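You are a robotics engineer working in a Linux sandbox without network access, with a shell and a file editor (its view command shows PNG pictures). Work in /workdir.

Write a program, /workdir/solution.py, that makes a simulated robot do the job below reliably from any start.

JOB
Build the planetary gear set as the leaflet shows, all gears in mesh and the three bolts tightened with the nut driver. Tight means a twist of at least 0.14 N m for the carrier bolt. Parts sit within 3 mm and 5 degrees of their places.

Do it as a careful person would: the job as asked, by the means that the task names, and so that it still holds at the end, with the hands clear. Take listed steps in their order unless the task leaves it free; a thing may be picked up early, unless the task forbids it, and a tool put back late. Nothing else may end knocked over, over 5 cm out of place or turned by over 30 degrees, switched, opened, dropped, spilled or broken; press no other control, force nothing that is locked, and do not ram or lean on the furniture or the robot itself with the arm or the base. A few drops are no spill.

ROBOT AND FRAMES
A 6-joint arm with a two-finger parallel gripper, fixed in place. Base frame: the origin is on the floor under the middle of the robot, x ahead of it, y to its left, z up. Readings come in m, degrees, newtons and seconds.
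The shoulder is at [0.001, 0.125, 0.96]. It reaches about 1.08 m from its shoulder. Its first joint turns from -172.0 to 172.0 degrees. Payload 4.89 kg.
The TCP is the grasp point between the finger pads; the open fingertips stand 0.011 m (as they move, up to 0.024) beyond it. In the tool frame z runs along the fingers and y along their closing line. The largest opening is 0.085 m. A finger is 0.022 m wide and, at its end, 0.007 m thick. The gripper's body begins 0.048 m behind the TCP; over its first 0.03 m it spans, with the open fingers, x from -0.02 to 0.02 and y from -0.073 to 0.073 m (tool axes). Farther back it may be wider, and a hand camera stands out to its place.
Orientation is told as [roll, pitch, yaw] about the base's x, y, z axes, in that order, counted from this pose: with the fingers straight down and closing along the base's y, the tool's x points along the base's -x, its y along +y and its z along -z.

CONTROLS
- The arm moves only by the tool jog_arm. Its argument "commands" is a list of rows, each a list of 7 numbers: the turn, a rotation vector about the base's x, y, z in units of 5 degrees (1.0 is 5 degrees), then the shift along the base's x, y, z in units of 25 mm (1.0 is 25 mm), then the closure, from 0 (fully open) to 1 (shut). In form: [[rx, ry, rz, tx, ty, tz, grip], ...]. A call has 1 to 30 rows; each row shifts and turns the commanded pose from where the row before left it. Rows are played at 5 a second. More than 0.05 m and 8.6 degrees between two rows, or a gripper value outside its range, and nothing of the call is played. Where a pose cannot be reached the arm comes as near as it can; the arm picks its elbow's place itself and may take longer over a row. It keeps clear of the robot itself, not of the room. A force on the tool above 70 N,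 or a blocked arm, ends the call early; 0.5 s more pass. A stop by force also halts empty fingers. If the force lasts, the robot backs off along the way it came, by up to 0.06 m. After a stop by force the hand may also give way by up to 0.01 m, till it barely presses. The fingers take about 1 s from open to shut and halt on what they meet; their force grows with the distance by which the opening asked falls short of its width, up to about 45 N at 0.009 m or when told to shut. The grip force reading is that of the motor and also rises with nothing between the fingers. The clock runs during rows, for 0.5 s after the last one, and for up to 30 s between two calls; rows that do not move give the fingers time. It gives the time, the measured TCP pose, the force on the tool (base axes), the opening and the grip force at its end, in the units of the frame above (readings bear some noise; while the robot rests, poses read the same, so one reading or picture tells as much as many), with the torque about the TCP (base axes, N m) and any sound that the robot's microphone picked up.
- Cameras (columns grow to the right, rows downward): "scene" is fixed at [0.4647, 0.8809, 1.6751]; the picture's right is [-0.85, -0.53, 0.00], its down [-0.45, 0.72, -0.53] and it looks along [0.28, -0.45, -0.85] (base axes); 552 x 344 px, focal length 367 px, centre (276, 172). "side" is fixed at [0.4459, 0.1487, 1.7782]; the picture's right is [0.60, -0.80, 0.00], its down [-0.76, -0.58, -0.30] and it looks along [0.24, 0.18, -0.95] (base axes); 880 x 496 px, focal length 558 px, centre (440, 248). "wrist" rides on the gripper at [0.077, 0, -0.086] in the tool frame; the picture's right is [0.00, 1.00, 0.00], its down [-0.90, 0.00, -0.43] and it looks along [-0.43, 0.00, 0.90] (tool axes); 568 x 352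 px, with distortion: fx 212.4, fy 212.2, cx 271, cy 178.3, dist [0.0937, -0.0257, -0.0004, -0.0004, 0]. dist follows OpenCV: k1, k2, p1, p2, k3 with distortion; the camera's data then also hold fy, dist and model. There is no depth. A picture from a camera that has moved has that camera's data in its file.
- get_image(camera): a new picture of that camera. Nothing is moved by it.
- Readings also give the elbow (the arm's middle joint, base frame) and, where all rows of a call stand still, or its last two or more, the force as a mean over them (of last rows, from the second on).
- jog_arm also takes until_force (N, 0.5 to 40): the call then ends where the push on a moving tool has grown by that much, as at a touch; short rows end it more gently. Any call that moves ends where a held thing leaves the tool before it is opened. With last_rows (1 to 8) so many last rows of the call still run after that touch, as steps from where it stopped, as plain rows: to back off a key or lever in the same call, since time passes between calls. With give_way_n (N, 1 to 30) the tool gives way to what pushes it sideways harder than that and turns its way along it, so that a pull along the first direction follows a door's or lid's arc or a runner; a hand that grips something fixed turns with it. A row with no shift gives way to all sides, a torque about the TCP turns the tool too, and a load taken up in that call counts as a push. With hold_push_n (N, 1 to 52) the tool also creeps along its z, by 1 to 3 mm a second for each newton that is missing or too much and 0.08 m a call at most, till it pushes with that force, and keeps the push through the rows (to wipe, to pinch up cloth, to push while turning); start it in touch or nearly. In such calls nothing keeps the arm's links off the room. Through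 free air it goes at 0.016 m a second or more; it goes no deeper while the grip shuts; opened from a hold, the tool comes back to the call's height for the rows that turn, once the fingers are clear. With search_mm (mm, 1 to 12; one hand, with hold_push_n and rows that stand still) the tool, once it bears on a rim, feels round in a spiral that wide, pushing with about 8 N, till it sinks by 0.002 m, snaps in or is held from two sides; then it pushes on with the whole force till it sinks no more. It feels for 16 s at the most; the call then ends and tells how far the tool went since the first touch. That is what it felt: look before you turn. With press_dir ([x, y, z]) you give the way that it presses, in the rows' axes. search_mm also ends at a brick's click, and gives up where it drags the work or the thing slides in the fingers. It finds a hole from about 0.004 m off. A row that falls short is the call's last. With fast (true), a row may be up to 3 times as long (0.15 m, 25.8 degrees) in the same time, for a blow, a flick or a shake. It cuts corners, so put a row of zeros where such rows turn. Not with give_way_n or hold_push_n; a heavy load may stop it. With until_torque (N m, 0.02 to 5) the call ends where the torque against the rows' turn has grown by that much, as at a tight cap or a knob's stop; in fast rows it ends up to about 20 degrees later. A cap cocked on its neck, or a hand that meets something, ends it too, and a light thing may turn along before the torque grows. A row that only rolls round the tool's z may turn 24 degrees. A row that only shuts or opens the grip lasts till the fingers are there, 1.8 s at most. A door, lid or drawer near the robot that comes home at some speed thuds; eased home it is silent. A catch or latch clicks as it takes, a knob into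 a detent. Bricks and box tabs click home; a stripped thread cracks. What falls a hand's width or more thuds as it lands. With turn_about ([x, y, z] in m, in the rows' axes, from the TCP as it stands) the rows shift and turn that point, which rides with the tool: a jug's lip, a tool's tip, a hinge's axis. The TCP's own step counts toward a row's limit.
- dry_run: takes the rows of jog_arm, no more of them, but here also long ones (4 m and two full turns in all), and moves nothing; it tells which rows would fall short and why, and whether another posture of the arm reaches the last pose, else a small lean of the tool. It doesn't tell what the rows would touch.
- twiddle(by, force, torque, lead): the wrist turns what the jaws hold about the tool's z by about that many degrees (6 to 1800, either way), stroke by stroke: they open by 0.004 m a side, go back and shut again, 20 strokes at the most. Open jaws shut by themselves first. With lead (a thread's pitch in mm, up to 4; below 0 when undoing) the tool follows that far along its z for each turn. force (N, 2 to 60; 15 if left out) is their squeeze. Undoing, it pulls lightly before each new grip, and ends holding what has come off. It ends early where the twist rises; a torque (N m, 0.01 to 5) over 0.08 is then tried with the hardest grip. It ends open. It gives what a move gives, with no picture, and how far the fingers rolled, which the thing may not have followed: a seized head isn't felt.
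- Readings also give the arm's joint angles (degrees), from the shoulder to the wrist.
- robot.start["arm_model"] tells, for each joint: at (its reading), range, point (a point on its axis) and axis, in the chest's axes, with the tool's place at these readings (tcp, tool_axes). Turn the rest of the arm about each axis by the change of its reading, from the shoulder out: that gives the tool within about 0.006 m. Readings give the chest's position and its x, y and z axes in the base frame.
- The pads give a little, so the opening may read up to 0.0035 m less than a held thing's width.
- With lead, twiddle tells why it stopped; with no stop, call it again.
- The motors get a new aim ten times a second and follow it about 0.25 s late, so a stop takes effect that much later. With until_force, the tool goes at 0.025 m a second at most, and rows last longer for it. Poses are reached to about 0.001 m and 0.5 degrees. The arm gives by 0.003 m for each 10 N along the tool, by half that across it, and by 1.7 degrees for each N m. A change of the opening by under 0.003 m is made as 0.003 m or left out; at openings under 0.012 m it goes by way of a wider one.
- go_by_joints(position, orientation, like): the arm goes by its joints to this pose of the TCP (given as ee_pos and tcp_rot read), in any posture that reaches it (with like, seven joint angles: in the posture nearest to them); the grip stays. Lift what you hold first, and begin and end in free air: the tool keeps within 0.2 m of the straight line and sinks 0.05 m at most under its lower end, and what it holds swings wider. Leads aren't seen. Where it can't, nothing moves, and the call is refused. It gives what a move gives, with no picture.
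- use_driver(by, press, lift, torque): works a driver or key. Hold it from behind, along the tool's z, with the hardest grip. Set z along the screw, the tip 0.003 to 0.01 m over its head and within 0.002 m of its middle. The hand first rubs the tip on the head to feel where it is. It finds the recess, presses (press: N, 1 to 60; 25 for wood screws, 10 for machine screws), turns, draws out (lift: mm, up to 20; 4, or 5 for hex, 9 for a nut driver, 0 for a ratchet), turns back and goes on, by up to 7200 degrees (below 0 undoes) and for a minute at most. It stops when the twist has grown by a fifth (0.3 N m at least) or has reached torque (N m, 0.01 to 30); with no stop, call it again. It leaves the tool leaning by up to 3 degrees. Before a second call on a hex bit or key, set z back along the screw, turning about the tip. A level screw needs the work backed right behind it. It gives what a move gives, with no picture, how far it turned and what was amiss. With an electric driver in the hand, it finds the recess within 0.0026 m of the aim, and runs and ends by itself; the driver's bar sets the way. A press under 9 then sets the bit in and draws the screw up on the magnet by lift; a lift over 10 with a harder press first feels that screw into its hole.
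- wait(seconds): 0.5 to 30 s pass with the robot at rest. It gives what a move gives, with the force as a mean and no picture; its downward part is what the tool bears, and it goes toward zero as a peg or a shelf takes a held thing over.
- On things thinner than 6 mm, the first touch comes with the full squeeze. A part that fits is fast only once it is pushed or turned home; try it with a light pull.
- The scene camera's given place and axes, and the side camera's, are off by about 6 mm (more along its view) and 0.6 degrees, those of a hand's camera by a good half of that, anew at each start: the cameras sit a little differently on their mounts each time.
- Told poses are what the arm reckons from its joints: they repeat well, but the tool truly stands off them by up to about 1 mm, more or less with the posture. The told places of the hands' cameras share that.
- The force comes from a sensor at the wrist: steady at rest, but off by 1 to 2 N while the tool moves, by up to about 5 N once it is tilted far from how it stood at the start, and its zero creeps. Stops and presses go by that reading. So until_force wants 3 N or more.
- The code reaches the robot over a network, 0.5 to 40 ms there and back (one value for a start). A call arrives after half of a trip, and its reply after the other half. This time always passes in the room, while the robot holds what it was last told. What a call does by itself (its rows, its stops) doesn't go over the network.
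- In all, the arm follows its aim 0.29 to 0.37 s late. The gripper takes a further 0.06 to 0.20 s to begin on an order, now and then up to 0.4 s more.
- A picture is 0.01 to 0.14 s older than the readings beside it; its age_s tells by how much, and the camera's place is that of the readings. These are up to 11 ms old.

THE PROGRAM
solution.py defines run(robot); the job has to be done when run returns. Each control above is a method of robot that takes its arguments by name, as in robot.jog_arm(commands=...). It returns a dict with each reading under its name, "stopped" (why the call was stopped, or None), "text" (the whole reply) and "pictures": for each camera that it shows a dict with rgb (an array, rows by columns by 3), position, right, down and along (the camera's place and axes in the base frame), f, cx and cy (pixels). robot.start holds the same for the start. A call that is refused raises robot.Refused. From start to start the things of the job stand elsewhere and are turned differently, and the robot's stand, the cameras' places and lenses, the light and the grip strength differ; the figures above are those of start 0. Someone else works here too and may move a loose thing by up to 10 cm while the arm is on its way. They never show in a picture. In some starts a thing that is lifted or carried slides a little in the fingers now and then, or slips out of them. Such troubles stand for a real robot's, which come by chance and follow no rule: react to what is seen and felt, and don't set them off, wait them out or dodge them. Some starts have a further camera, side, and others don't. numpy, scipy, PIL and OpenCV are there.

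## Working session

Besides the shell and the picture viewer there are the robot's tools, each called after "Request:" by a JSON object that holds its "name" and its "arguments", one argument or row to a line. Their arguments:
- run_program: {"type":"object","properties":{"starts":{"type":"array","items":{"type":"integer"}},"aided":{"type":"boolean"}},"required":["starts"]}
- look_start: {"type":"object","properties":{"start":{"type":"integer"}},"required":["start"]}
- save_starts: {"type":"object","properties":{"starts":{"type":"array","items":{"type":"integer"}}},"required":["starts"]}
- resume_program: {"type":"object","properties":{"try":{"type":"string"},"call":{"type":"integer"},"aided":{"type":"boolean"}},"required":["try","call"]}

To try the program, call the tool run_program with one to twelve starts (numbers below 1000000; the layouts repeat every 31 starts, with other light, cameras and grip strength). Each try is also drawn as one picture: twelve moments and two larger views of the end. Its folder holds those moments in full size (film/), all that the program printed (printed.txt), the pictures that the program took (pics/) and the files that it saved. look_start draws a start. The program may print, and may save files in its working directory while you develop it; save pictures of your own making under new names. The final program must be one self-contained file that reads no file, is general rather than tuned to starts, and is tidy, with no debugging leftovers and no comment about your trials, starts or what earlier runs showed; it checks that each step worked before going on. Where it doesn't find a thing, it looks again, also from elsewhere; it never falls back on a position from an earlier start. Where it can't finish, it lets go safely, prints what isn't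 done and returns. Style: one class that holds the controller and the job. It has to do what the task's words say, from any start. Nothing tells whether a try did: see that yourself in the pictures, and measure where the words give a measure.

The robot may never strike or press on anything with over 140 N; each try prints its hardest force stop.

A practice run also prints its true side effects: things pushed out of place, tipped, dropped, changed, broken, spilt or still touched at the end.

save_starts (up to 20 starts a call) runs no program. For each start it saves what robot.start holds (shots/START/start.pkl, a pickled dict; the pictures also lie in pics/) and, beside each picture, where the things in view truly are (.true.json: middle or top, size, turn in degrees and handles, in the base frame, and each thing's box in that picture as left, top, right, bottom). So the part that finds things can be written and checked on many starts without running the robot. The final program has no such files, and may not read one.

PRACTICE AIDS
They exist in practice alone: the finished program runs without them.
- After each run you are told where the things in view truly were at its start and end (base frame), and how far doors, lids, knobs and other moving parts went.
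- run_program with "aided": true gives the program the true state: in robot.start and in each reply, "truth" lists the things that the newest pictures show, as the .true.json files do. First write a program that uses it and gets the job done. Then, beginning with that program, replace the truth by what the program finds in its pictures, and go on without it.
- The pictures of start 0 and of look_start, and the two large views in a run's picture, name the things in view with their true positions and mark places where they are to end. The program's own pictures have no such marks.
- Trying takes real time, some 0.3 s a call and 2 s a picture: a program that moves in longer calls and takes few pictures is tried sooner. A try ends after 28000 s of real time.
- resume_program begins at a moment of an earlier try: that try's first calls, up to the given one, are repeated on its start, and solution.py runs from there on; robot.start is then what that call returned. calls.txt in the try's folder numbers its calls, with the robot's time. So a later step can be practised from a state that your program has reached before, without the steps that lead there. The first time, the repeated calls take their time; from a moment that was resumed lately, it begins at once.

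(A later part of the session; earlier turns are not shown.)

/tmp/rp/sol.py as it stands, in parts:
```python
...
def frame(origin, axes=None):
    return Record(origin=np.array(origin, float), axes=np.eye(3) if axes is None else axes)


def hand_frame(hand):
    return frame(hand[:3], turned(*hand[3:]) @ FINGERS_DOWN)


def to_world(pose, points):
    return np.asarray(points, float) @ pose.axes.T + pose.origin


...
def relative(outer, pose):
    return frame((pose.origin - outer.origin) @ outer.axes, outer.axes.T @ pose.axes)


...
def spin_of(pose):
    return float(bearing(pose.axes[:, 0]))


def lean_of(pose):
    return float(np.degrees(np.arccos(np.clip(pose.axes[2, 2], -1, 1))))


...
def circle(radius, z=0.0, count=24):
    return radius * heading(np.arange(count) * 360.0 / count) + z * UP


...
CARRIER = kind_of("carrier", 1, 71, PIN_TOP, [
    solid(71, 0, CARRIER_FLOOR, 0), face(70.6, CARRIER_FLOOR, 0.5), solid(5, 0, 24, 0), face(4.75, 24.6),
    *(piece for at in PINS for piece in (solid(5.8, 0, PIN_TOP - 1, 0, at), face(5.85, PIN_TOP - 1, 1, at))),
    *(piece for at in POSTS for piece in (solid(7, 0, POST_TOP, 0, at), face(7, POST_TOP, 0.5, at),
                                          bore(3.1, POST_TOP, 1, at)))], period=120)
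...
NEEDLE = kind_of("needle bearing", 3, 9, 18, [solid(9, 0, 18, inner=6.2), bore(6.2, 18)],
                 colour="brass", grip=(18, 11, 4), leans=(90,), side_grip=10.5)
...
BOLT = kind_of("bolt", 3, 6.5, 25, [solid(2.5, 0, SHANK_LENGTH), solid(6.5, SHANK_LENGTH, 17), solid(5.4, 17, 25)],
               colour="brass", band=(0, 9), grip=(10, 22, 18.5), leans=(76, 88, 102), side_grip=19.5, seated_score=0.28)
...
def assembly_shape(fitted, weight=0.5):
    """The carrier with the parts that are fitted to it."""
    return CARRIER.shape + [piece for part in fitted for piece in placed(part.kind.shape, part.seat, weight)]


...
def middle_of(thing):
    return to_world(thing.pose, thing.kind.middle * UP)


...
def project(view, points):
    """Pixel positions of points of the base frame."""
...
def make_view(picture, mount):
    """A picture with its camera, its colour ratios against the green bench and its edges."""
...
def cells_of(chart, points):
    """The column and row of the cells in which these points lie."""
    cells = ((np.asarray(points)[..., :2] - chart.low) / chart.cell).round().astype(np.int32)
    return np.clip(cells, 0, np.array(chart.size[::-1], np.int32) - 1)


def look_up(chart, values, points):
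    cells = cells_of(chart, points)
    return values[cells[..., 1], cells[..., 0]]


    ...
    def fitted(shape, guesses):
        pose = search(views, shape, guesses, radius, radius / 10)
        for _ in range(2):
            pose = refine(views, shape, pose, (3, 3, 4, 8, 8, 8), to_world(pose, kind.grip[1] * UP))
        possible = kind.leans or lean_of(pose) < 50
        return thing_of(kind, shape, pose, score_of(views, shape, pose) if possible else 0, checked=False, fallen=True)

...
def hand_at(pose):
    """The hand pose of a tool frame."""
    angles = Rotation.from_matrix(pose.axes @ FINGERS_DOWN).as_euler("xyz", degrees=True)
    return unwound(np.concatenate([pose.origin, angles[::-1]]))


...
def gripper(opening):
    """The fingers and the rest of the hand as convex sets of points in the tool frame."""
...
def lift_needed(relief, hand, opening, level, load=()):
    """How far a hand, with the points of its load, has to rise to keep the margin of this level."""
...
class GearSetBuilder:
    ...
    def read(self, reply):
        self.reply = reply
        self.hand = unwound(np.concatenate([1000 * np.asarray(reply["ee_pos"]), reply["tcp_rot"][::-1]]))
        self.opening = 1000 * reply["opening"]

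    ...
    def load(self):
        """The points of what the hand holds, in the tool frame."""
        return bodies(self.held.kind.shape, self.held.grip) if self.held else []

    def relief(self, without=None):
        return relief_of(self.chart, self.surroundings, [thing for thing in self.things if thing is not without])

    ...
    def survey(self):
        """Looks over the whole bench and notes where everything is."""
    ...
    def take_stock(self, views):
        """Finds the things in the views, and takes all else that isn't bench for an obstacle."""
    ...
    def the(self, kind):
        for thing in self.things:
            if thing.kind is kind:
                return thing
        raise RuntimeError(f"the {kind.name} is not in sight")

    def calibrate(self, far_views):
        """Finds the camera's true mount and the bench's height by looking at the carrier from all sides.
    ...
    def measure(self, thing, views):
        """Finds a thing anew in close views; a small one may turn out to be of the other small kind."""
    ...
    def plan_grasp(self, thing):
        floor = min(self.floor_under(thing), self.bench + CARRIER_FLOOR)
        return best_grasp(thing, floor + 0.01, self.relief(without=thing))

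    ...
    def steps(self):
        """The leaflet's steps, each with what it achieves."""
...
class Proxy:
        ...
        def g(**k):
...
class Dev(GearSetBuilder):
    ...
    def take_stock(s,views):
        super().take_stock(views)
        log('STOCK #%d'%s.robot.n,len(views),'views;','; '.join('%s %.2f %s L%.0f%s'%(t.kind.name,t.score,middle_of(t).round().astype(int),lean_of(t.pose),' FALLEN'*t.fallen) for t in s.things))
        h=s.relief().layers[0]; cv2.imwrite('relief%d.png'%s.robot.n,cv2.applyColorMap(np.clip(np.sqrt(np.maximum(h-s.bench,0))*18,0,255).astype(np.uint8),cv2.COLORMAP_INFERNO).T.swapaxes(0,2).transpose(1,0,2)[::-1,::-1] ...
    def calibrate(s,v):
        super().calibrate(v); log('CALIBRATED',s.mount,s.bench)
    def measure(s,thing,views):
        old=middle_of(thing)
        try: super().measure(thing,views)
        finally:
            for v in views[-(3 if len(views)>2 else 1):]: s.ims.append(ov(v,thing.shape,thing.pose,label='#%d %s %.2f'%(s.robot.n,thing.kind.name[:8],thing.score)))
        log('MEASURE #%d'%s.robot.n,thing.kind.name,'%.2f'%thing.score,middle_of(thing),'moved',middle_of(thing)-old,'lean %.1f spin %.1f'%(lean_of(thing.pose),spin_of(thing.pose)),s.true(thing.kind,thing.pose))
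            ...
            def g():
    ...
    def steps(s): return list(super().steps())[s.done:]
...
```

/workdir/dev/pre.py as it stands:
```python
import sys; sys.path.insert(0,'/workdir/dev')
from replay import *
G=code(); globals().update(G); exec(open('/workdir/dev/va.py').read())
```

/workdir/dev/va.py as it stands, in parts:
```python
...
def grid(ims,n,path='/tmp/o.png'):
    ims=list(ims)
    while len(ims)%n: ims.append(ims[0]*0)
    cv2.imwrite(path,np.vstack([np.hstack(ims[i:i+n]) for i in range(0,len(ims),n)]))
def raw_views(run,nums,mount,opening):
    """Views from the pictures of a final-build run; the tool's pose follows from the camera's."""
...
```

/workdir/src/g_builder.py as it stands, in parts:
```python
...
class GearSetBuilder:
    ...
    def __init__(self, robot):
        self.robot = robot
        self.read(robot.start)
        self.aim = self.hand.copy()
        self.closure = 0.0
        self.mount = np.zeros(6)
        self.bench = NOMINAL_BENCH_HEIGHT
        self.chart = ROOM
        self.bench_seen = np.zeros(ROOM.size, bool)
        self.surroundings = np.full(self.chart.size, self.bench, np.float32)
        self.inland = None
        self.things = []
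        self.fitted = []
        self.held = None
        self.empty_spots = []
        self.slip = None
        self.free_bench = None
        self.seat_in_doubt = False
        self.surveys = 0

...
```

View /tmp/o.png

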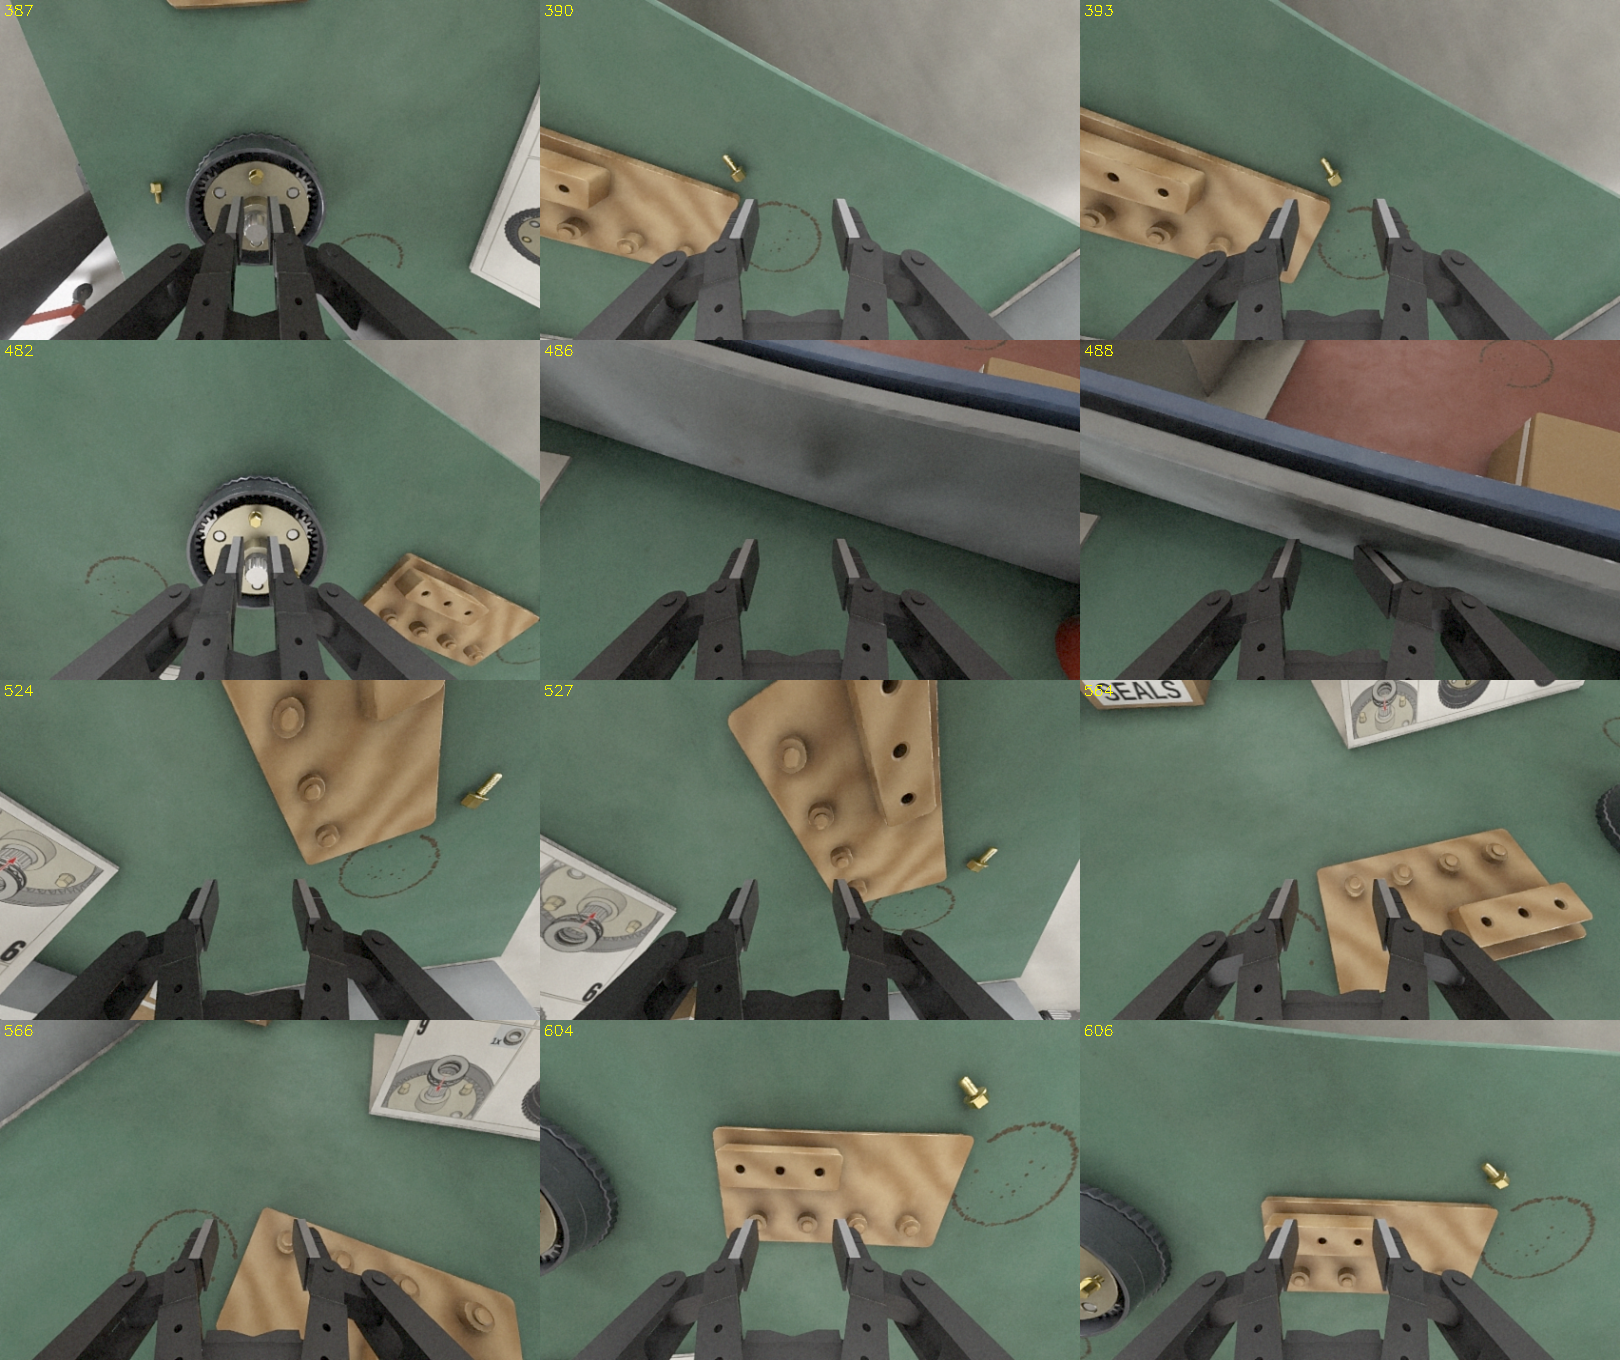

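```bash
cd /workdir && sed -n '346,365p;436,449p' runs/072_start580/calls.txt | tr '\n' ';'; echo; cat dev/replay.py; cat dev/va.py | head -70
```

```text
346 627.1 s twiddle;347 628.8 s jog_arm;348 628.9 s get_image;349 630.7 s jog_arm;350 635.6 s jog_arm;351 635.6 s get_image;352 637.7 s jog_arm;353 637.7 s get_image;354 640.2 s jog_arm;355 641.2 s jog_arm;356 645.1 s jog_arm;357 646.4 s jog_arm;358 647.7 s jog_arm;359 649.2 s jog_arm;360 651.5 s jog_arm;361 653.1 s jog_arm;362 660.0 s jog_arm;363 661.6 s jog_arm;364 661.6 s get_image;365 664.4 s jog_arm;436 827.0 s twiddle;437 828.7 s jog_arm;438 828.7 s get_image;439 830.9 s jog_arm;440 837.8 s jog_arm;441 838.6 s jog_arm;442 838.7 s get_image;443 840.9 s jog_arm;444 840.9 s get_image;445 843.6 s jog_arm;446 845.1 s jog_arm;447 850.9 s jog_arm;448 850.9 s get_image;449 853.7 s jog_arm;
"""replay(run, upto=None, own=False) -> (G, d): plays recorded replies into the current code."""
import sys,os,glob,pickle,traceback,numpy as np
from PIL import Image
class End(BaseException): pass
import functools
@functools.lru_cache(None)
def calls_of(run):
    run=sorted(glob.glob('/workdir/runs/'+run+'*'),key=len)[0]
    calls=pickle.load(open(run+'/calls.pkl','rb'))
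    files=sorted(glob.glob(run+'/pics/*_wrist.png'),key=lambda f:int(os.path.basename(f).split('_')[0]))
    i=0
    for name,k,r in calls:
        if r['pictures']:
            if 'wrist' in r['pictures']: stem=files[i][:-len('wrist.png')]; i+=1
            for c,p in r['pictures'].items(): p['file']=stem+c+'.png'
    return run,calls
def with_rgb(r):
    for p in r['pictures'].values(): p['rgb']=np.array(Image.open(p['file']).convert('RGB')) if os.path.exists(p['file']) else None
    return r
class Fake:
    class Refused(Exception): pass
    def __init__(s,calls,upto): s.calls=calls; s.i=0; s.start=with_rgb(calls[0][2]); s.upto=upto or len(calls)-1
    def __getattr__(s,name):
        def g(**k):
            s.i+=1
            if s.i>s.upto: print('END at',s.i,name); raise End()
            n,k0,r=s.calls[s.i]
            if n!=name: print('DIVERGED at',s.i,name,n); raise End()
            return with_rgb(r)
        return g
def code(run=None):
    src=open(run+'/solution.py').read() if run else '\n'.join(open(f).read() for f in sorted(glob.glob('/workdir/src/*.py')))+open('/workdir/dev/wrap.py').read()
    os.makedirs('/tmp/rp',exist_ok=True); os.chdir('/tmp/rp'); open('sol.py','w').write(src)
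    G={'__name__':'sol'}; exec(compile(src,'/tmp/rp/sol.py','exec'),G); return G
def replay(run,upto=None,own=False,main=None):
    run,calls=calls_of(run); G=code(run if own else None)
    d=G['Dev'](Fake(calls,upto)); G['frames']=[]
    try: (main or G['main'])(d)
    except BaseException as e:
        if not isinstance(e,End): traceback.print_exc(limit=-3)
        tb=e.__traceback__; G['frames']={}
        while tb: G['frames'][tb.tb_frame.f_code.co_name]=tb.tb_frame.f_locals; tb=tb.tb_next
    return G,d
def views_at(run,nums):
    run,calls=calls_of(run); mount=pickle.load(open(run+'/mount.pkl','rb')); out=[]
    for n in nums:
        st=[c[2] for c in calls[:n] if 'ee_pos' in c[2] and c[0]!='get_image'][-1]; r=with_rgb(calls[n][2])
        hand=np.r_[np.array(st['ee_pos'])*1000,st['tcp_rot'][::-1]]; tool=hand_frame(hand); P=gripper(round(st['opening']*1000))
        v=hidden(make_view(r['pictures']['wrist'],mount),[to_world(tool,p) for p in P.fingers+P.linkage]); out.append(changed(v,tool=tool,truth=r.get('truth'),opening=st['opening']*1000))
    return out
def sv(run,end):
    r,calls=calls_of(run); nums=[]; i=end
    while i>0 and (calls[i][0]!='get_image' or [c[2] for c in calls[:i] if c[0]!='get_image'][-1]['ee_pos'][2]>0.95):
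        if calls[i][0]=='get_image' and calls[i][1]['camera']=='wrist': nums.append(i)
        i-=1
    return views_at(run,nums[::-1])
def dev_at(run,ck):
    r,calls=calls_of(run)
    class F: Refused=Exception
    F.start=[c[2] for c in calls[:ck+1] if 'ee_pos' in c[2] and c[0]!='get_image'][-1]
    d=Dev(F); d.restore(r+'/ck%d.pkl'%ck); return d
def grid(ims,n,path='/tmp/o.png'):
    ims=list(ims)
    while len(ims)%n: ims.append(ims[0]*0)
    cv2.imwrite(path,np.vstack([np.hstack(ims[i:i+n]) for i in range(0,len(ims),n)]))
def raw_views(run,nums,mount,opening):
    """Views from the pictures of a final-build run; the tool's pose follows from the camera's."""
    import json
    def pic(n):
        j=json.load(open('/workdir/runs/%s/pics/%03d_wrist.json'%(run,n))); j['rgb']=cv2.imread('/workdir/runs/%s/pics/%03d_wrist.png'%(run,n))[:,:,::-1].copy(); return j
    out=[]
    for n in nums:
        v=make_view(pic(n),mount); c=CAM_IN_TOOL
        axes=(c.axes.T@v.told.axes).T; tool=frame(v.told.origin-axes@c.origin,axes); P=gripper(round(opening))
        out.append(changed(hidden(v,[to_world(tool,p) for p in P.fingers+P.linkage]),tool=tool,image=pic(n)['rgb'].astype(np.float32)))
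    return out
def cam_from(run,n):
    global CAM_IN_TOOL
    v=views_at(run,[n])[0]; CAM_IN_TOOL=frame(relative(v.tool,frame(v.told.origin)).origin,v.told.axes@v.tool.axes)
```

```bash
cd /workdir && cat src/d_survey.py; sed -n 105,147p src/e_robot.py; sed -n 163,184p src/e_robot.py
```

```text
# ---------------------------------------------------------------- the bench from above

def chart_of(low, high, cell):
    """A grid of square cells over a part of the level plane."""
    xs, ys = (np.arange(low[k], high[k], cell, dtype=np.float32) for k in (0, 1))
    points = np.stack([*np.meshgrid(xs, ys), np.zeros((len(ys), len(xs)), np.float32)], axis=-1)
    return Record(low=np.array(low[:2], float), cell=cell, points=points, size=points.shape[:2])


def cells_of(chart, points):
    """The column and row of the cells in which these points lie."""
    cells = ((np.asarray(points)[..., :2] - chart.low) / chart.cell).round().astype(np.int32)
    return np.clip(cells, 0, np.array(chart.size[::-1], np.int32) - 1)


def look_up(chart, values, points):
    cells = cells_of(chart, points)
    return values[cells[..., 1], cells[..., 0]]


def area_of(chart, points):
    """The cells within the convex outline of some points."""
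    cells = ((points[:, :2] - chart.low) / chart.cell).round().astype(np.int32)
    return cv2.fillConvexPoly(np.zeros(chart.size, np.uint8), cv2.convexHull(cells), 1) > 0


def footprint(chart, thing):
    return area_of(chart, np.vstack(bodies(thing.shape, thing.pose)))


def depth_within(chart, area):
    """The distance of each cell of an area from its border."""
    return chart.cell * np.minimum(cv2.distanceTransform(area.astype(np.uint8), cv2.DIST_L2, 5), max(chart.size))


def largest_patch(area):
    labels, count = ndimage.label(area)
    if count == 0:
        return area
    return labels == 1 + np.bincount(labels.ravel())[1:].argmax()


def colours_at(views, chart, height):
    """For each view, the colour ratios and the light of a level plane, and the cells that it sees well."""
    points = chart.points + np.float32(height * UP)
    for view in views:
        pixels = project(view, points).astype(np.float32)
        layers = cv2.remap(np.dstack([view.red, view.blue, view.light, view.clear]), pixels, None, cv2.INTER_LINEAR)
        seen = (layers[..., 3] > 0.99) & (level_gap(points, view.eye) < 1.4 * (view.eye[2] - height))
        yield layers[..., 0], layers[..., 1], layers[..., 2], seen


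def bare_bench(views, chart, height):
    """The cells in which any view sees the bench top itself."""
    bare = np.zeros(chart.size, bool)
    for red, blue, _, seen in colours_at(views, chart, height):
        bare |= seen & (np.hypot(red, blue) < 0.11)
    return largest_patch(depth_within(chart, bare) > 1.5 * chart.cell)


def colour_maps(views, chart, height):
    """Maps, from 0 to 1, of how much each cell shows the colours that the things have at their heights."""
    tests = dict(steel=lambda red, blue, light: np.minimum(np.hypot(red, blue) / 0.25, (0.55 - red) / 0.15),
                 wood=lambda red, blue, light: (red - 0.35) / 0.15,
                 brass=lambda red, blue, light: (-blue - 0.355 * red) / 0.25,
                 bronze=lambda red, blue, light: (red - 0.62) / 0.15,
                 dark=lambda red, blue, light: -light / 0.8,
                 blue=lambda red, blue, light: (blue - red - 0.4) / 0.3)
    layers = {}
    for lift, names in ((8, ("steel", "wood")), (12, ("brass", "bronze", "dark")), (20, ("brass", "dark", "blue")), (85, ("blue",))):
        sums, count = np.zeros((len(names), *chart.size), np.float32), np.full(chart.size, 0.01, np.float32)
        for red, blue, light, seen in colours_at(views, chart, height + lift):
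            bench = seen & (np.hypot(red, blue) < 0.11)
            light = light - (np.median(light[bench]) if bench.any() else 0)
            sums += [seen * np.clip(tests[name](red, blue, light), 0, 1) for name in names]
            count += seen
        layers.update({(name, lift): layer for name, layer in zip(names, sums / count)})
    return dict(steel=layers["steel", 8], wood=layers["wood", 8], bronze=layers["bronze", 12], dark=layers["dark", 12],
                brass=np.maximum(layers["brass", 12], 0.6 * layers["steel", 8]),
                brass_on_wood=np.maximum(layers["brass", 20], layers["dark", 20]),
                blue=np.maximum(layers["blue", 20], layers["blue", 85]))


def likely_spots(chart, colour, band, count):
    """The places where a colour fills a band of radii and not what lies round that band."""
    ticks = np.arange(-int((band[1] + 10) / chart.cell), int((band[1] + 10) / chart.cell) + 1) * chart.cell
    radii = np.hypot(*np.meshgrid(ticks, ticks))
    inside = (radii >= band[0]) & (radii <= band[1])
    around = (radii >= band[0] - 20) & (radii <= band[1] + 10) & (np.abs(radii - np.clip(radii, *band)) > 4)
    response = cv2.filter2D(colour, -1, (inside / inside.sum() - around / around.sum()).astype(np.float32))
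    spots = []
    while len(spots) < count and response.max() > 0.06:
        spots.append(chart.points[np.unravel_index(response.argmax(), chart.size)].astype(float))
        response[level_gap(chart.points, spots[-1]) < band[1] + 8] = 0
    return spots


def best_views(views, point, count=4):
    """Those of the views that show a point from nearest by."""
    showing = [view for view in views if sample(view.clear, project(view, point + circle(12, count=6))).min() > 0.99]
    return sorted(showing, key=lambda view: np.linalg.norm(view.eye - point))[:count]


def recognise(views, kind, shape, guesses, radius):
    """The thing of a kind that fits the views best near some guessed poses."""
    views = suited(views, kind)
    pose = search(views, shape, guesses, radius, max(1.25, radius / 12))
    lean = 8 if 45 < lean_of(pose) < 135 else 0
    pose = refine(views, shape, pose, (3, 3, 1.5, lean, lean, 8 if kind.period or lean else 0))
    return thing_of(kind, shape, pose, score_of(views, shape, pose), checked=False)


def recognise_small(views, kind, spot, radius, guesses=()):
    """The needle bearing or bolt that fits the views best near a spot.

    The head of a lying bolt can pass for a bolt that stands on its tip, so that is the last resort.
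    """
    found = recognise(views, kind, kind.shape, [*resting_poses(kind, spot), *guesses], radius)
    if kind is BOLT and found.score < 0.36:
        on_tip = recognise(views, kind, kind.shape, [frame(spot)], radius)
        return on_tip if on_tip.score > found.score + 0.2 else found
    return found


def recognise_fallen(views, kind, spot, radius):
    """The thing of a kind that fits the views best as lying on others near a spot of the bench."""
    def fitted(shape, guesses):
        pose = search(views, shape, guesses, radius, radius / 10)
        for _ in range(2):
            pose = refine(views, shape, pose, (3, 3, 4, 8, 8, 8), to_world(pose, kind.grip[1] * UP))
        possible = kind.leans or lean_of(pose) < 50
        return thing_of(kind, shape, pose, score_of(views, shape, pose) if possible else 0, checked=False, fallen=True)

    poses = fallen_poses(kind, spot)
    if kind is SUN:
        return max(fitted(SUN.shape, [pose for pose in poses if lean_of(pose) < 45]),
                   fitted(SUN_FROM_SIDE, [pose for pose in poses if lean_of(pose) > 45]), key=lambda thing: thing.score)
    return fitted([piece for piece in kind.shape if not piece.middle.any()], poses)


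def convincing(views, thing):
    """Whether a thing fits close views well enough, and is still there in the last of them."""
    faint = thing.kind.colour in ("brass", "dark") or lean_of(thing.pose) > 45
    gone = score_of(suited(views[-1:], thing.kind), thing.shape, thing.pose) < 0.2 * thing.score
    return not gone and thing.score > (0.3 if faint and not thing.fallen else 0.4)


def poses_near(thing):
    """Guesses of a thing's pose, turned a little either way; a lying driver may also point the other way."""
    turns = (0, 3, -3) if thing.kind.period else (0,)
    if thing.shape is DRIVER.shape:
        turns = (*range(-8, 9, 2), *range(172, 189, 2))
    return [nudged(thing.pose, np.array([0, 0, 0, 0, 0, turn]), middle_of(thing)) for turn in turns]


def settled(views, thing, floor):
    """A thing that is fitted anew as resting on a floor, unless it lies on its side and is seen to be propped up."""
    views, lying = suited(views, thing.kind), 45 < lean_of(thing.pose) < 135
    pose, errors = thing.pose, np.array(thing.kind.leans) - lean_of(thing.pose)
    if lying and (thing.kind is not BOLT or errors.min() > 0) and np.abs(errors).min() < 10:
        turn = min(errors, key=abs) * unit(np.cross(UP, pose.axes[:, 2]))
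        pose = nudged(pose, np.concatenate([ORIGIN, turn]), middle_of(thing))
    points = np.vstack(bodies(thing.kind.shape, pose))
    foot = points[points[:, 2].argmin()] if lean_of(pose) > 45 else pose.origin
    ray = foot - views[-1].eye
    shift = ray * (floor - foot[2]) / ray[2]
    lean = 3 * (lying and thing.kind is BOLT)
    slack = (2, 2, 0, lean, lean, 2 * bool(thing.kind.period or lying))
    pose = refine(views, thing.shape, frame(pose.origin + shift, pose.axes), slack, foot + shift)
    score = score_of(views, thing.shape, pose)
    propped = lying and foot[2] > floor + 5 and score < thing.score - 0.12
    return thing if propped else changed(thing, pose=pose, score=score)


def floor_at(kind, spot, bench, things):
    """The height of the level surface on which a small thing of a kind rests at this spot."""
    for thing in things:
        local = relative(thing.pose, frame(spot)).origin
        if thing.kind is BLOCK and (np.abs(local - RACK_HOLES[1])[:2] < [47, 15]).all():
            return bench + RACK_TOP - SHANK_LENGTH * (kind is BOLT and level_gap(RACK_HOLES, local).min() < 7)
        if thing.kind is BLOCK and abs(local[0]) < 105 and abs(local[1]) < 55:
            return bench + (PEG_TOP if level_gap(PEGS, local).min() < 11 else BLOCK_TOP)
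        if thing.kind is CARRIER and level_gap(local, ORIGIN) < CARRIER.radius:
            return bench + CARRIER_FLOOR
    return bench


def find_block(views, chart, wood, bench):
    patch = largest_patch(wood > 0.5)
    if patch.sum() * chart.cell ** 2 < 8000:
        return []
    middle, size, angle = cv2.minAreaRect(chart.points[patch][:, :2].astype(np.float32))
    spot = np.array([*middle, bench])
    guesses = [frame(spot, turned(angle + 90 * (size[0] < size[1]) + turn)) for turn in (0, 180)]
    return [recognise(best_views(views, spot), BLOCK, BLOCK.shape, guesses, 8)]


def spots_for(kind, chart, maps, things, ground, count):
    """The places at which it is worth looking for a kind, given the larger things and the ground on which it may lie."""
    standing = [thing.pose.origin * [1, 1, 0] for thing in things if thing.kind is DRIVER and lean_of(thing.pose) < 45]
    if kind is STAND and standing:
        return standing
    if kind.colour != "brass":
        return likely_spots(chart, maps[kind.colour], kind.band, count + 4)
    enclosed = depth_within(chart, depth_within(chart, ~ground) < 25) > 29
    spots = []
    for block in (footprint(chart, thing) for thing in things if thing.kind is BLOCK):
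        spots += [spot for name in ("brass", "brass_on_wood") for spot in likely_spots(chart, maps[name] * block, kind.band, 3)]
        enclosed &= depth_within(chart, ~block) > 3
    return spots + likely_spots(chart, maps["brass"] * enclosed, kind.band, count + 5)


def candidates_at(views, kind, spot, fitted):
    """What a thing of a kind would be like at a spot, if any view shows the spot."""
    views = best_views(views, spot + kind.height / 2 * UP)
    shape, guesses = kind.shape, resting_poses(kind, spot)
    if not views:
        return []
    if kind is DRIVER:
        lying = changed(recognise(views, kind, DRIVER_HANDLE, guesses[1:], 11), shape=shape)
        return [recognise(views, kind, DRIVER_HANDLE, guesses[:1], 11), recognise(views, kind, shape, poses_near(lying), 5)]
    if kind is SUN:
        return [recognise(views, kind, shape, guesses[:1], 11), recognise(views, kind, SUN_FROM_SIDE, guesses[1:], 14)]
    if kind.colour == "brass":
        return [recognise_small(views, kind, spot, 11)]
    if kind is CARRIER and fitted:
        shape = assembly_shape(fitted)
        guesses = [frame(spot, turned(fitted[-1].carrier_spin + turn)) for turn in range(-60, 60, 6)]
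    return [recognise(views, kind, shape, guesses, 8)]


def racked_bolt(block, hole):
    """A bolt that hangs by its head in a hole of the block's rack."""
    pose = compose(block.pose, frame(hole + (RACK_TOP - SHANK_LENGTH) * UP))
    return thing_of(BOLT, BOLT_HEAD, pose)


def found_again(views, things):
    """Those of the things that some view shows, each fitted anew near its place."""
    showing = [(thing, best_views(views, middle_of(thing))) for thing in things if not thing.fallen]
    return [recognise(views, thing.kind, thing.shape, [thing.pose], 4) for thing, views in showing if views]


def find_things(views, chart, bench, bare, known, fitted, held):
    """The things on the bench, other than the fitted and held parts; known ones are also sought where they were."""
    def missing(kind):
        return kind.count - sum(part.kind is kind for part in (*things, *fitted, *held))

    def merit(thing):
        """Unlike clutter and the leaflet's drawings, a real part has ground all round it."""
        return thing.score + 0.3 * look_up(chart, ground, middle_of(thing) + circle(thing.kind.radius + 20)).mean()

    maps = colour_maps(views, chart, bench)
    things = find_block(views, chart, maps["wood"], bench)
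    racked = [racked_bolt(block, hole) for block in things for hole in RACK_HOLES]
    things += [bolt for bolt in found_again(views, racked) if bolt.score > 0.35]
    for group in ((CARRIER, RING, PLATE), (DRIVER,), (STAND,), (SUN, PLANET, THRUST), (WASHER,), (NEEDLE, BOLT)):
        count, candidates = sum(map(missing, group)), []
        ground = np.any([bare, *(footprint(chart, thing) for thing in things)], axis=0)
        if group[0] is WASHER:
            tall = [points for thing in things if thing.kind in (SUN, DRIVER) for points in bodies(thing.shape, thing.pose)]
            views = [hidden(view, tall) for view in views]
        for kind in filter(missing, group):
            for spot in spots_for(kind, chart, maps, things, ground, count):
                candidates += candidates_at(views, kind, spot + floor_at(kind, spot, bench, things) * UP, fitted)
            candidates += found_again(views, [thing for thing in known if thing.kind is kind])
        for thing in sorted(candidates, key=merit, reverse=True):
            spare = 2 * (thing.kind.colour == "brass")
            if missing(thing.kind) + spare > 0 and credible(thing, chart, bare) and not any(overlap(thing, other) for other in things):
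                things.append(thing)
                gaps = level_gap(chart.points, middle_of(thing))
                for colour in maps.values():
                    colour[(gaps < thing.kind.radius + 5) & (gaps > thing.kind.band[0] - 8)] = 0
    return things


def find_fallen(views, chart, free, kind, place):
    """What looks most like a part that has slipped out over a place of the bench and lies on other things.

    Only the likeliest of the free spots that show the part's colour are tried.
    """
    colour = colour_maps(views, chart, place[2])[kind.colour] * free
    spots = place + corners(range(-140, 141, 28), range(-140, 141, 28), (0,))
    shares = look_up(chart, colour, spots[:, None] + circle(sum(kind.band) / 2)).mean(axis=1)
    spots = spots[shares > 0.2][np.argsort((level_gap(spots, place) - 150 * shares)[shares > 0.2])]
    best = thing_of(kind, kind.shape, frame(place), 0)
    for spot in spots[:4 if kind is DRIVER else 12 if kind is SUN else 28]:
        showing = best_views(views, spot + 30 * UP, 3)
        if showing and best.score < 0.6:
            best = max(best, recognise_fallen(showing, kind, spot, 20), key=lambda thing: thing.score)
    return best


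def credible(thing, chart, bare):
    """Whether a candidate fits well enough; large blue things can pass for a driver, but have no bench round them."""
    if thing.kind is DRIVER and look_up(chart, bare, middle_of(thing) + circle(48)).mean() < 0.7:
        return thing.score > 0.44
    return thing.score > (0.15 if thing.kind in (CARRIER, STAND) else 0.22)


def overlap(thing, other):
    """Whether two things would take up the same room."""
    gap = level_gap(middle_of(thing), middle_of(other))
    if other.kind is BLOCK:
        return thing.kind.radius > 20 and gap < BLOCK.radius
    if thing.kind is STAND and other.kind is DRIVER or other.kind is RING and gap + thing.kind.radius < RING.band[0]:
        return False
    return gap < 0.85 * (thing.kind.radius + other.kind.radius) + 12 * (thing.score < 0.3)

def relief_of(chart, surroundings, things):
    """The heights of everything on the bench, widened by each of the margins and by the arm's radius."""
    heights = surroundings.copy()
    solids = [points for thing in things for points in bodies(thing.shape, thing.pose)]
    for points in sorted(solids, key=lambda points: points[:, 2].max()):
        cv2.fillConvexPoly(heights, cv2.convexHull(cells_of(chart, points)), float(points[:, 2].max()))
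    heights = np.maximum(heights, surroundings)
    sizes = [2 * int(margin / chart.cell) + 1 for margin in (*MARGINS, LINK_RADIUS)]
    return Record(chart=chart, layers=[cv2.dilate(heights, cv2.getStructuringElement(cv2.MORPH_ELLIPSE, (size, size)))
                                       for size in sizes])


def lift_needed(relief, hand, opening, level, load=()):
    """How far a hand, with the points of its load, has to rise to keep the margin of this level."""
    tool, parts = hand_frame(hand), gripper(round(opening))
    groups = [(to_world(tool, np.vstack([*parts.fingers, *load])), level),
              (to_world(tool, np.vstack([*parts.linkage, parts.body])) - 4 * UP, min(level + 2, len(MARGINS) - 1)),
              (arm_at(hand).links - LINK_RADIUS * UP, -1)]
    return max((look_up(relief.chart, relief.layers[layer], points) - points[:, 2]).max() for points, layer in groups)


def margin_at(relief, hand, opening):
    """The widest margin that a hand keeps on its way down to a pose, or 0 if it can't get there."""
    margin = 0
    if reachable(hand) and reachable(shifted(hand, 60 * UP)):
        for level, width in enumerate(MARGINS[:-1]):
            if lift_needed(relief, hand, opening, level) > 0:
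                break
            margin = width
    return margin


def crowding(thing, hand, opening):
    """A measure of how near the hand comes to the round pieces of a thing; a touch counts as 1."""
    parts = gripper(round(opening))
    points = to_world(relative(thing.pose, hand_frame(hand)), np.vstack([*parts.fingers, *parts.linkage, parts.body]))
    total = 0.0
    for piece in (piece for piece in thing.shape if piece.bottom is not None and piece.radius):
        radii = level_gap(points, piece.middle)
        total += np.exp(-np.max([radii - piece.radius, piece.inner - radii, points[:, 2] - piece.top], axis=0).min() / 3)
    return total


def path_between(start, goal, height_needed):
    """Hand poses that lead from one to another over everything in between, or None.

    Where the straight way is out of reach, the path bulges in or out, and the hand stands upright on the way.
    """
    middle = (start + goal) / 2
    inward = unit((SHOULDER - middle[:3]) * [1, 1, 0])
    for righting, bulge in itertools.product((0, 1), (0, 60, 140, -80, 240, -200)):
        length = level_gap(start, goal) + np.pi * abs(bulge)
        turn = np.linalg.norm(goal[3:] - start[3:]) + np.pi * righting * np.abs([start[4:], goal[4:]]).max()
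        shares = np.linspace(0, 1, 2 + int(max(length / 30, turn / 7.5)))[:, None]
        path = start + shares * (goal - start)
        path[:, :3] += bulge * np.sin(np.pi * shares) * inward
        path[:, 4:] *= 1 - righting * np.sin(np.pi * shares)
        heights = np.array([max(hand[2], height_needed(hand)) for hand in path])
        steps = np.abs(np.arange(len(path))[:, None] - np.arange(len(path)))
        path[:, 2] = (heights - 15 * np.maximum(steps - 1, 0)).max(axis=1)
        twists = [arm_at(hand).twist for hand in path]
        if all(reachable(hand, 0) for hand in path) and np.abs(np.diff(twists)).max() < 90:
            return path
    return None
```

Request:
{"name": "save_starts", "arguments": {
  "starts": [580,584,583,578,575]
}}

```text
shots/580: start.pkl, pics/000_scene.true.json, pics/000_wrist.true.json, pics/000_side.true.json
shots/584: start.pkl, pics/000_scene.true.json, pics/000_wrist.true.json, pics/000_side.true.json
shots/583: start.pkl, pics/000_scene.true.json, pics/000_wrist.true.json, pics/000_side.true.json
shots/578: start.pkl, pics/000_scene.true.json, pics/000_wrist.true.json, pics/000_side.true.json
shots/575: start.pkl, pics/000_scene.true.json, pics/000_wrist.true.json, pics/000_side.true.json
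```

```bash
cd /workdir && cat > dev/off.py <<'E'
exec(open('/workdir/dev/pre.py').read())
import json
def picnums(run):
    return sorted(int(os.path.basename(p).split('_')[0]) for p in glob.glob('/workdir/runs/%s/pics/*_wrist.json'%run))[1:]
def survey_nums(run):
    nums=picnums(run); z=[json.load(open('/workdir/runs/%s/pics/%03d_wrist.json'%(run,n)))['position'][2] for n in nums]
    out=[];i=0
    while i<len(z):
        j=i
        while j<len(z) and z[j]>1.04: j+=1
        if j-i>=7: out.append(nums[i:j])
        i=max(j,i+1)
    return out
class Off(GearSetBuilder):
    def look(s): return raw_views(s.run,[s.queue.pop(0)],s.mount,85)[0]
    def look_from(s,h): return s.look()
    def travel(s,g): pass
    def open_to(s,o): pass
def offline(run):
    global CAM_IN_TOOL
    class F: Refused=Exception
    F.start=pickle.load(open('/workdir/shots/%s/start.pkl'%run.split('start')[1],'rb'))
    d=Off(F); d.run=run; d.queue=picnums(run)
    v=make_view(F.start['pictures']['wrist'],np.zeros(6)); tool=hand_frame(d.hand)
    CAM_IN_TOOL=frame(relative(tool,frame(v.told.origin)).origin,v.told.axes@tool.axes)
    d.calibrate(d.survey()); return d
def fit_first(d,n):
    d.fitted=[]
    for name,step in list(d.steps())[1:n+1]:
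        if name.startswith('fit'):
            kind,seat,_=step.args; d.fitted.append(Record(kind=kind,seat=seat,carrier_spin=spin_of(d.the(CARRIER).pose)))
    d.the(CARRIER).shape=assembly_shape(d.fitted)
def show(d,kinds=None):
    for t in d.things:
        if kinds is None or any(t.kind is k for k in kinds):
            m=middle_of(t); print('  ',t.kind.name,'%.2f'%t.score,m.round(),'lean %.0f'%lean_of(t.pose),'inland %.0f'%look_up(d.chart,d.inland,m))
E
cat > /tmp/a.py <<'E'
exec(open('/workdir/dev/off.py').read())
run='072_start580'; d=offline(run); print(d.mount,d.bench); show(d,(BOLT,NEEDLE))
S=survey_nums(run); ims=[]
def rel(d):
    im=cv2.applyColorMap(np.clip((d.relief().layers[0]-d.bench)*2,0,255).astype(np.uint8),cv2.COLORMAP_JET)
    for t in d.things:
        if t.kind is BOLT: cv2.circle(im,tuple(map(int,cells_of(d.chart,middle_of(t)))),8,(255,255,255),1)
    for x in range(400,1300,100): cv2.putText(im,str(x),(int((x-d.chart.low[0])/2),12),0,.35,(255,255,255))
    return cv2.resize(im,(520,800))
ims.append(rel(d))
for k,n in ((1,14),(2,15)):
    fit_first(d,n); d.take_stock(raw_views(run,S[k],d.mount,85)); print('survey',k); show(d,(BOLT,)); ims.append(rel(d))
grid(ims,3)
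E
time python3 /tmp/a.py
```

```text
[ 2.52 -0.22 -8.3  -0.53  0.09 -0.3 ] 739.7054779601963
   needle bearing 0.78 [577. 497. 750.] lean 0 inland 136
   needle bearing 0.73 [740. 528. 750.] lean 0 inland 268
   needle bearing 0.74 [460. 502. 749.] lean 0 inland 20
   bolt 0.49 [697. 487. 747.] lean 79 inland 258
   bolt 0.50 [527. 728. 748.] lean 94 inland 86
   bolt 0.45 [519. 372. 746.] lean 74 inland 78
   bolt 0.25 [568. 606. 757.] lean 101 inland 128
survey 1
   bolt 0.50 [525. 727. 747.] lean 96 inland 88
   bolt 0.41 [519. 372. 747.] lean 77 inland 82
   bolt 0.23 [568. 600. 752.] lean 80 inland 132
   bolt 0.22 [630. 739. 752.] lean 79 inland 194
survey 2
   bolt 0.49 [525. 727. 748.] lean 92 inland 87
   bolt 0.24 [566. 601. 758.] lean 100 inland 130
   bolt 0.23 [667. 622. 750.] lean 87 inland 228
real	1m39.713s
user	1m37.913s
sys	0m2.396s
```

View /tmp/o.png

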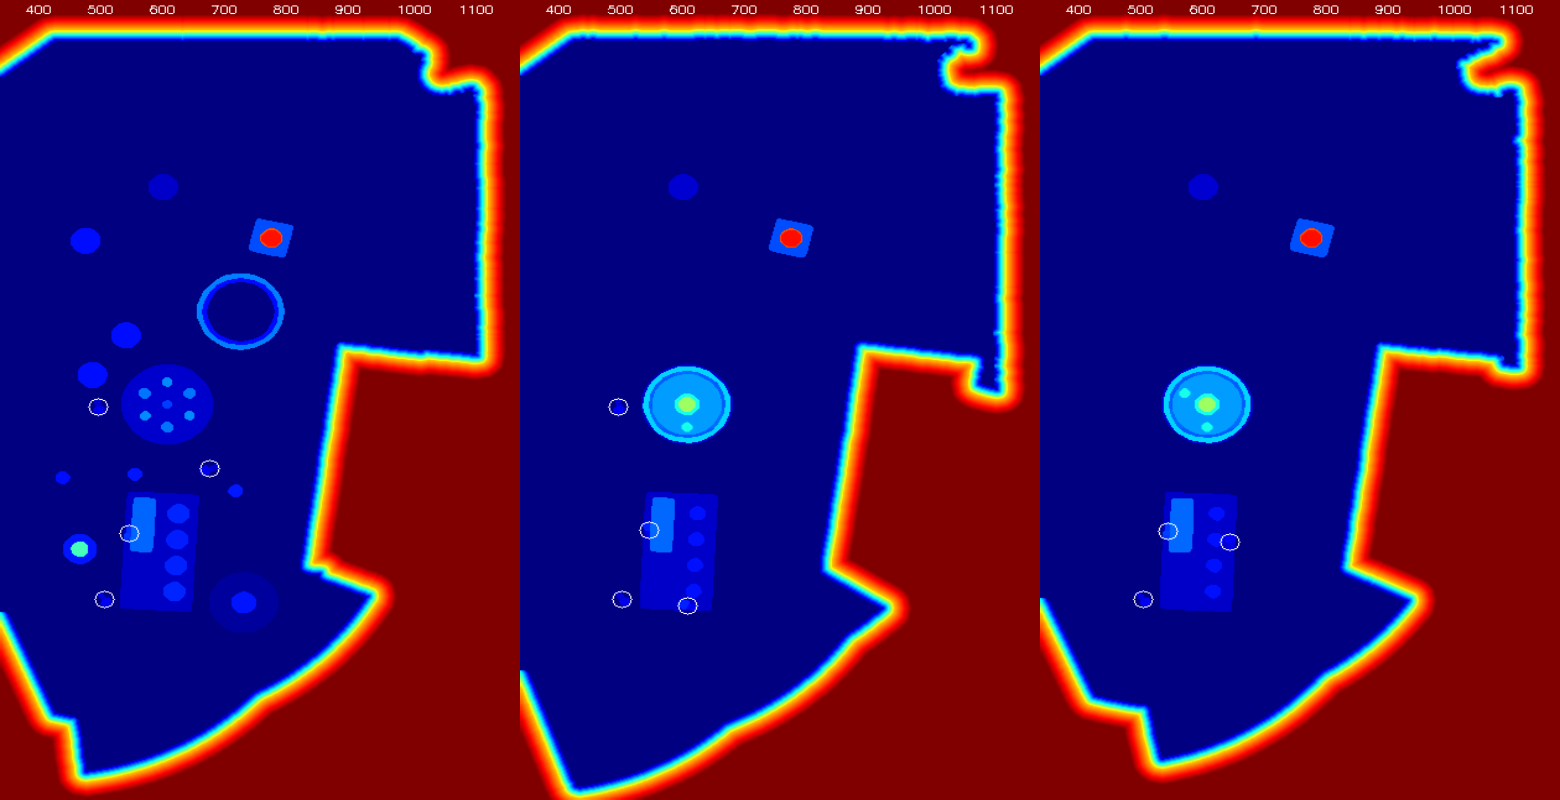

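```bash
cd /workdir && cat > /tmp/a.py <<'E'
exec(open('/workdir/dev/off.py').read())
run='072_start580'; d=offline(run)
S=survey_nums(run); print(S)
fit_first(d,14); views=raw_views(run,S[1],d.mount,85); d.take_stock(views); show(d,(BOLT,))
pickle.dump({k:v for k,v in vars(d).items() if k in ('mount','bench','bench_seen','chart','surroundings','inland')},open('/tmp/d580.pkl','wb'))
for n in (390,393,486,488):
    v=raw_views(run,[n],d.mount,50)[0]; h=hand_at(v.tool); print(n,h.round(1),[round(float(lift_needed(d.relief(),h,50,l)),1) for l in range(4)])
    f=to_world(v.tool,np.vstack(gripper(50).fingers)); print('   finger extreme',f[f[:,0].argmax()].round())
v=raw_views(run,[486],d.mount,50)[0]; im=cv2.resize(v.image[:,:,::-1].astype(np.uint8),None,fx=2,fy=2)
im=(255*(im/255.)**0.6).astype(np.uint8)
for x in range(1090,1170,10):
    for y in range(-60,130,20):
        p=project(v,np.array([x,y,d.bench]))*2; s=look_up(d.chart,d.surroundings,np.array([x,y,0.]))>d.bench+1
        cv2.circle(im,tuple(map(int,p)),2,(0,0,255) if s else (0,255,255),-1)
    cv2.putText(im,str(x),tuple(map(int,p)),0,.4,(255,255,255))
vs=raw_views(run,[390,393],d.mount,50); t=[t for t in d.things if t.kind is BOLT][0]; d.measure(t,vs); print(t.score,middle_of(t),lean_of(t.pose)); g=d.plan_grasp(t); print(g.purpose,g.cost,g.hand,g.width,g.opening)
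grid([im],1)
E
time python3 /tmp/a.py
```

```text
[[3, 6, 8, 11, 13, 16, 18, 21, 23, 26, 28, 31, 33], [404, 406, 408, 410, 413, 415, 417, 419, 421, 423, 425, 427, 429, 431, 433, 435], [492, 494, 496, 498, 500, 502, 504, 507, 509, 511, 513, 515, 517, 519, 521], [532, 534, 536, 538, 540, 542, 544, 546, 548, 550, 552, 554, 556, 559, 561], [571, 574, 576, 578, 580, 582, 584, 586, 588, 590, 592, 594, 596, 598, 600], [610, 612, 614, 616, 618, 620, 622, 624, 626, 628, 630, 632, 634]]
   bolt 0.50 [525. 727. 747.] lean 96 inland 88
   bolt 0.41 [519. 372. 747.] lean 77 inland 82
   bolt 0.23 [568. 600. 752.] lean 80 inland 132
   bolt 0.22 [630. 739. 752.] lean 79 inland 194
390 [510.8 780.9 820.2  25.8   0.2  -0.1] [-59.7, -59.7, -55.5, -47.4]
   finger extreme [545. 744. 840.]
393 [533.5 735.9 810.4  26.2   0.1  -0.1] [-40.7, -40.7, -40.7, -40.7]
   finger extreme [568. 699. 830.]
486 [1051.7    6.1  823.3 -160.8   45.2    0.5] [-61.0, -61.0, -61.0, -61.0]
   finger extreme [1083.  -17.  817.]
488 [1108.5   24.5  832.9 -161.8   45.4    0. ] [-30.5, -20.9, -4.9, 8.2]
   finger extreme [1140.    1.  826.]
0.5284361105233241 [528.44 726.85 746.24] 90.39601235342482
move 242.56055842312486 [534.15 735.06 764.75  85.2    0.     0.  ] 10 22
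real	1m30.799s
user	1m29.752s
sys	0m1.585s
```

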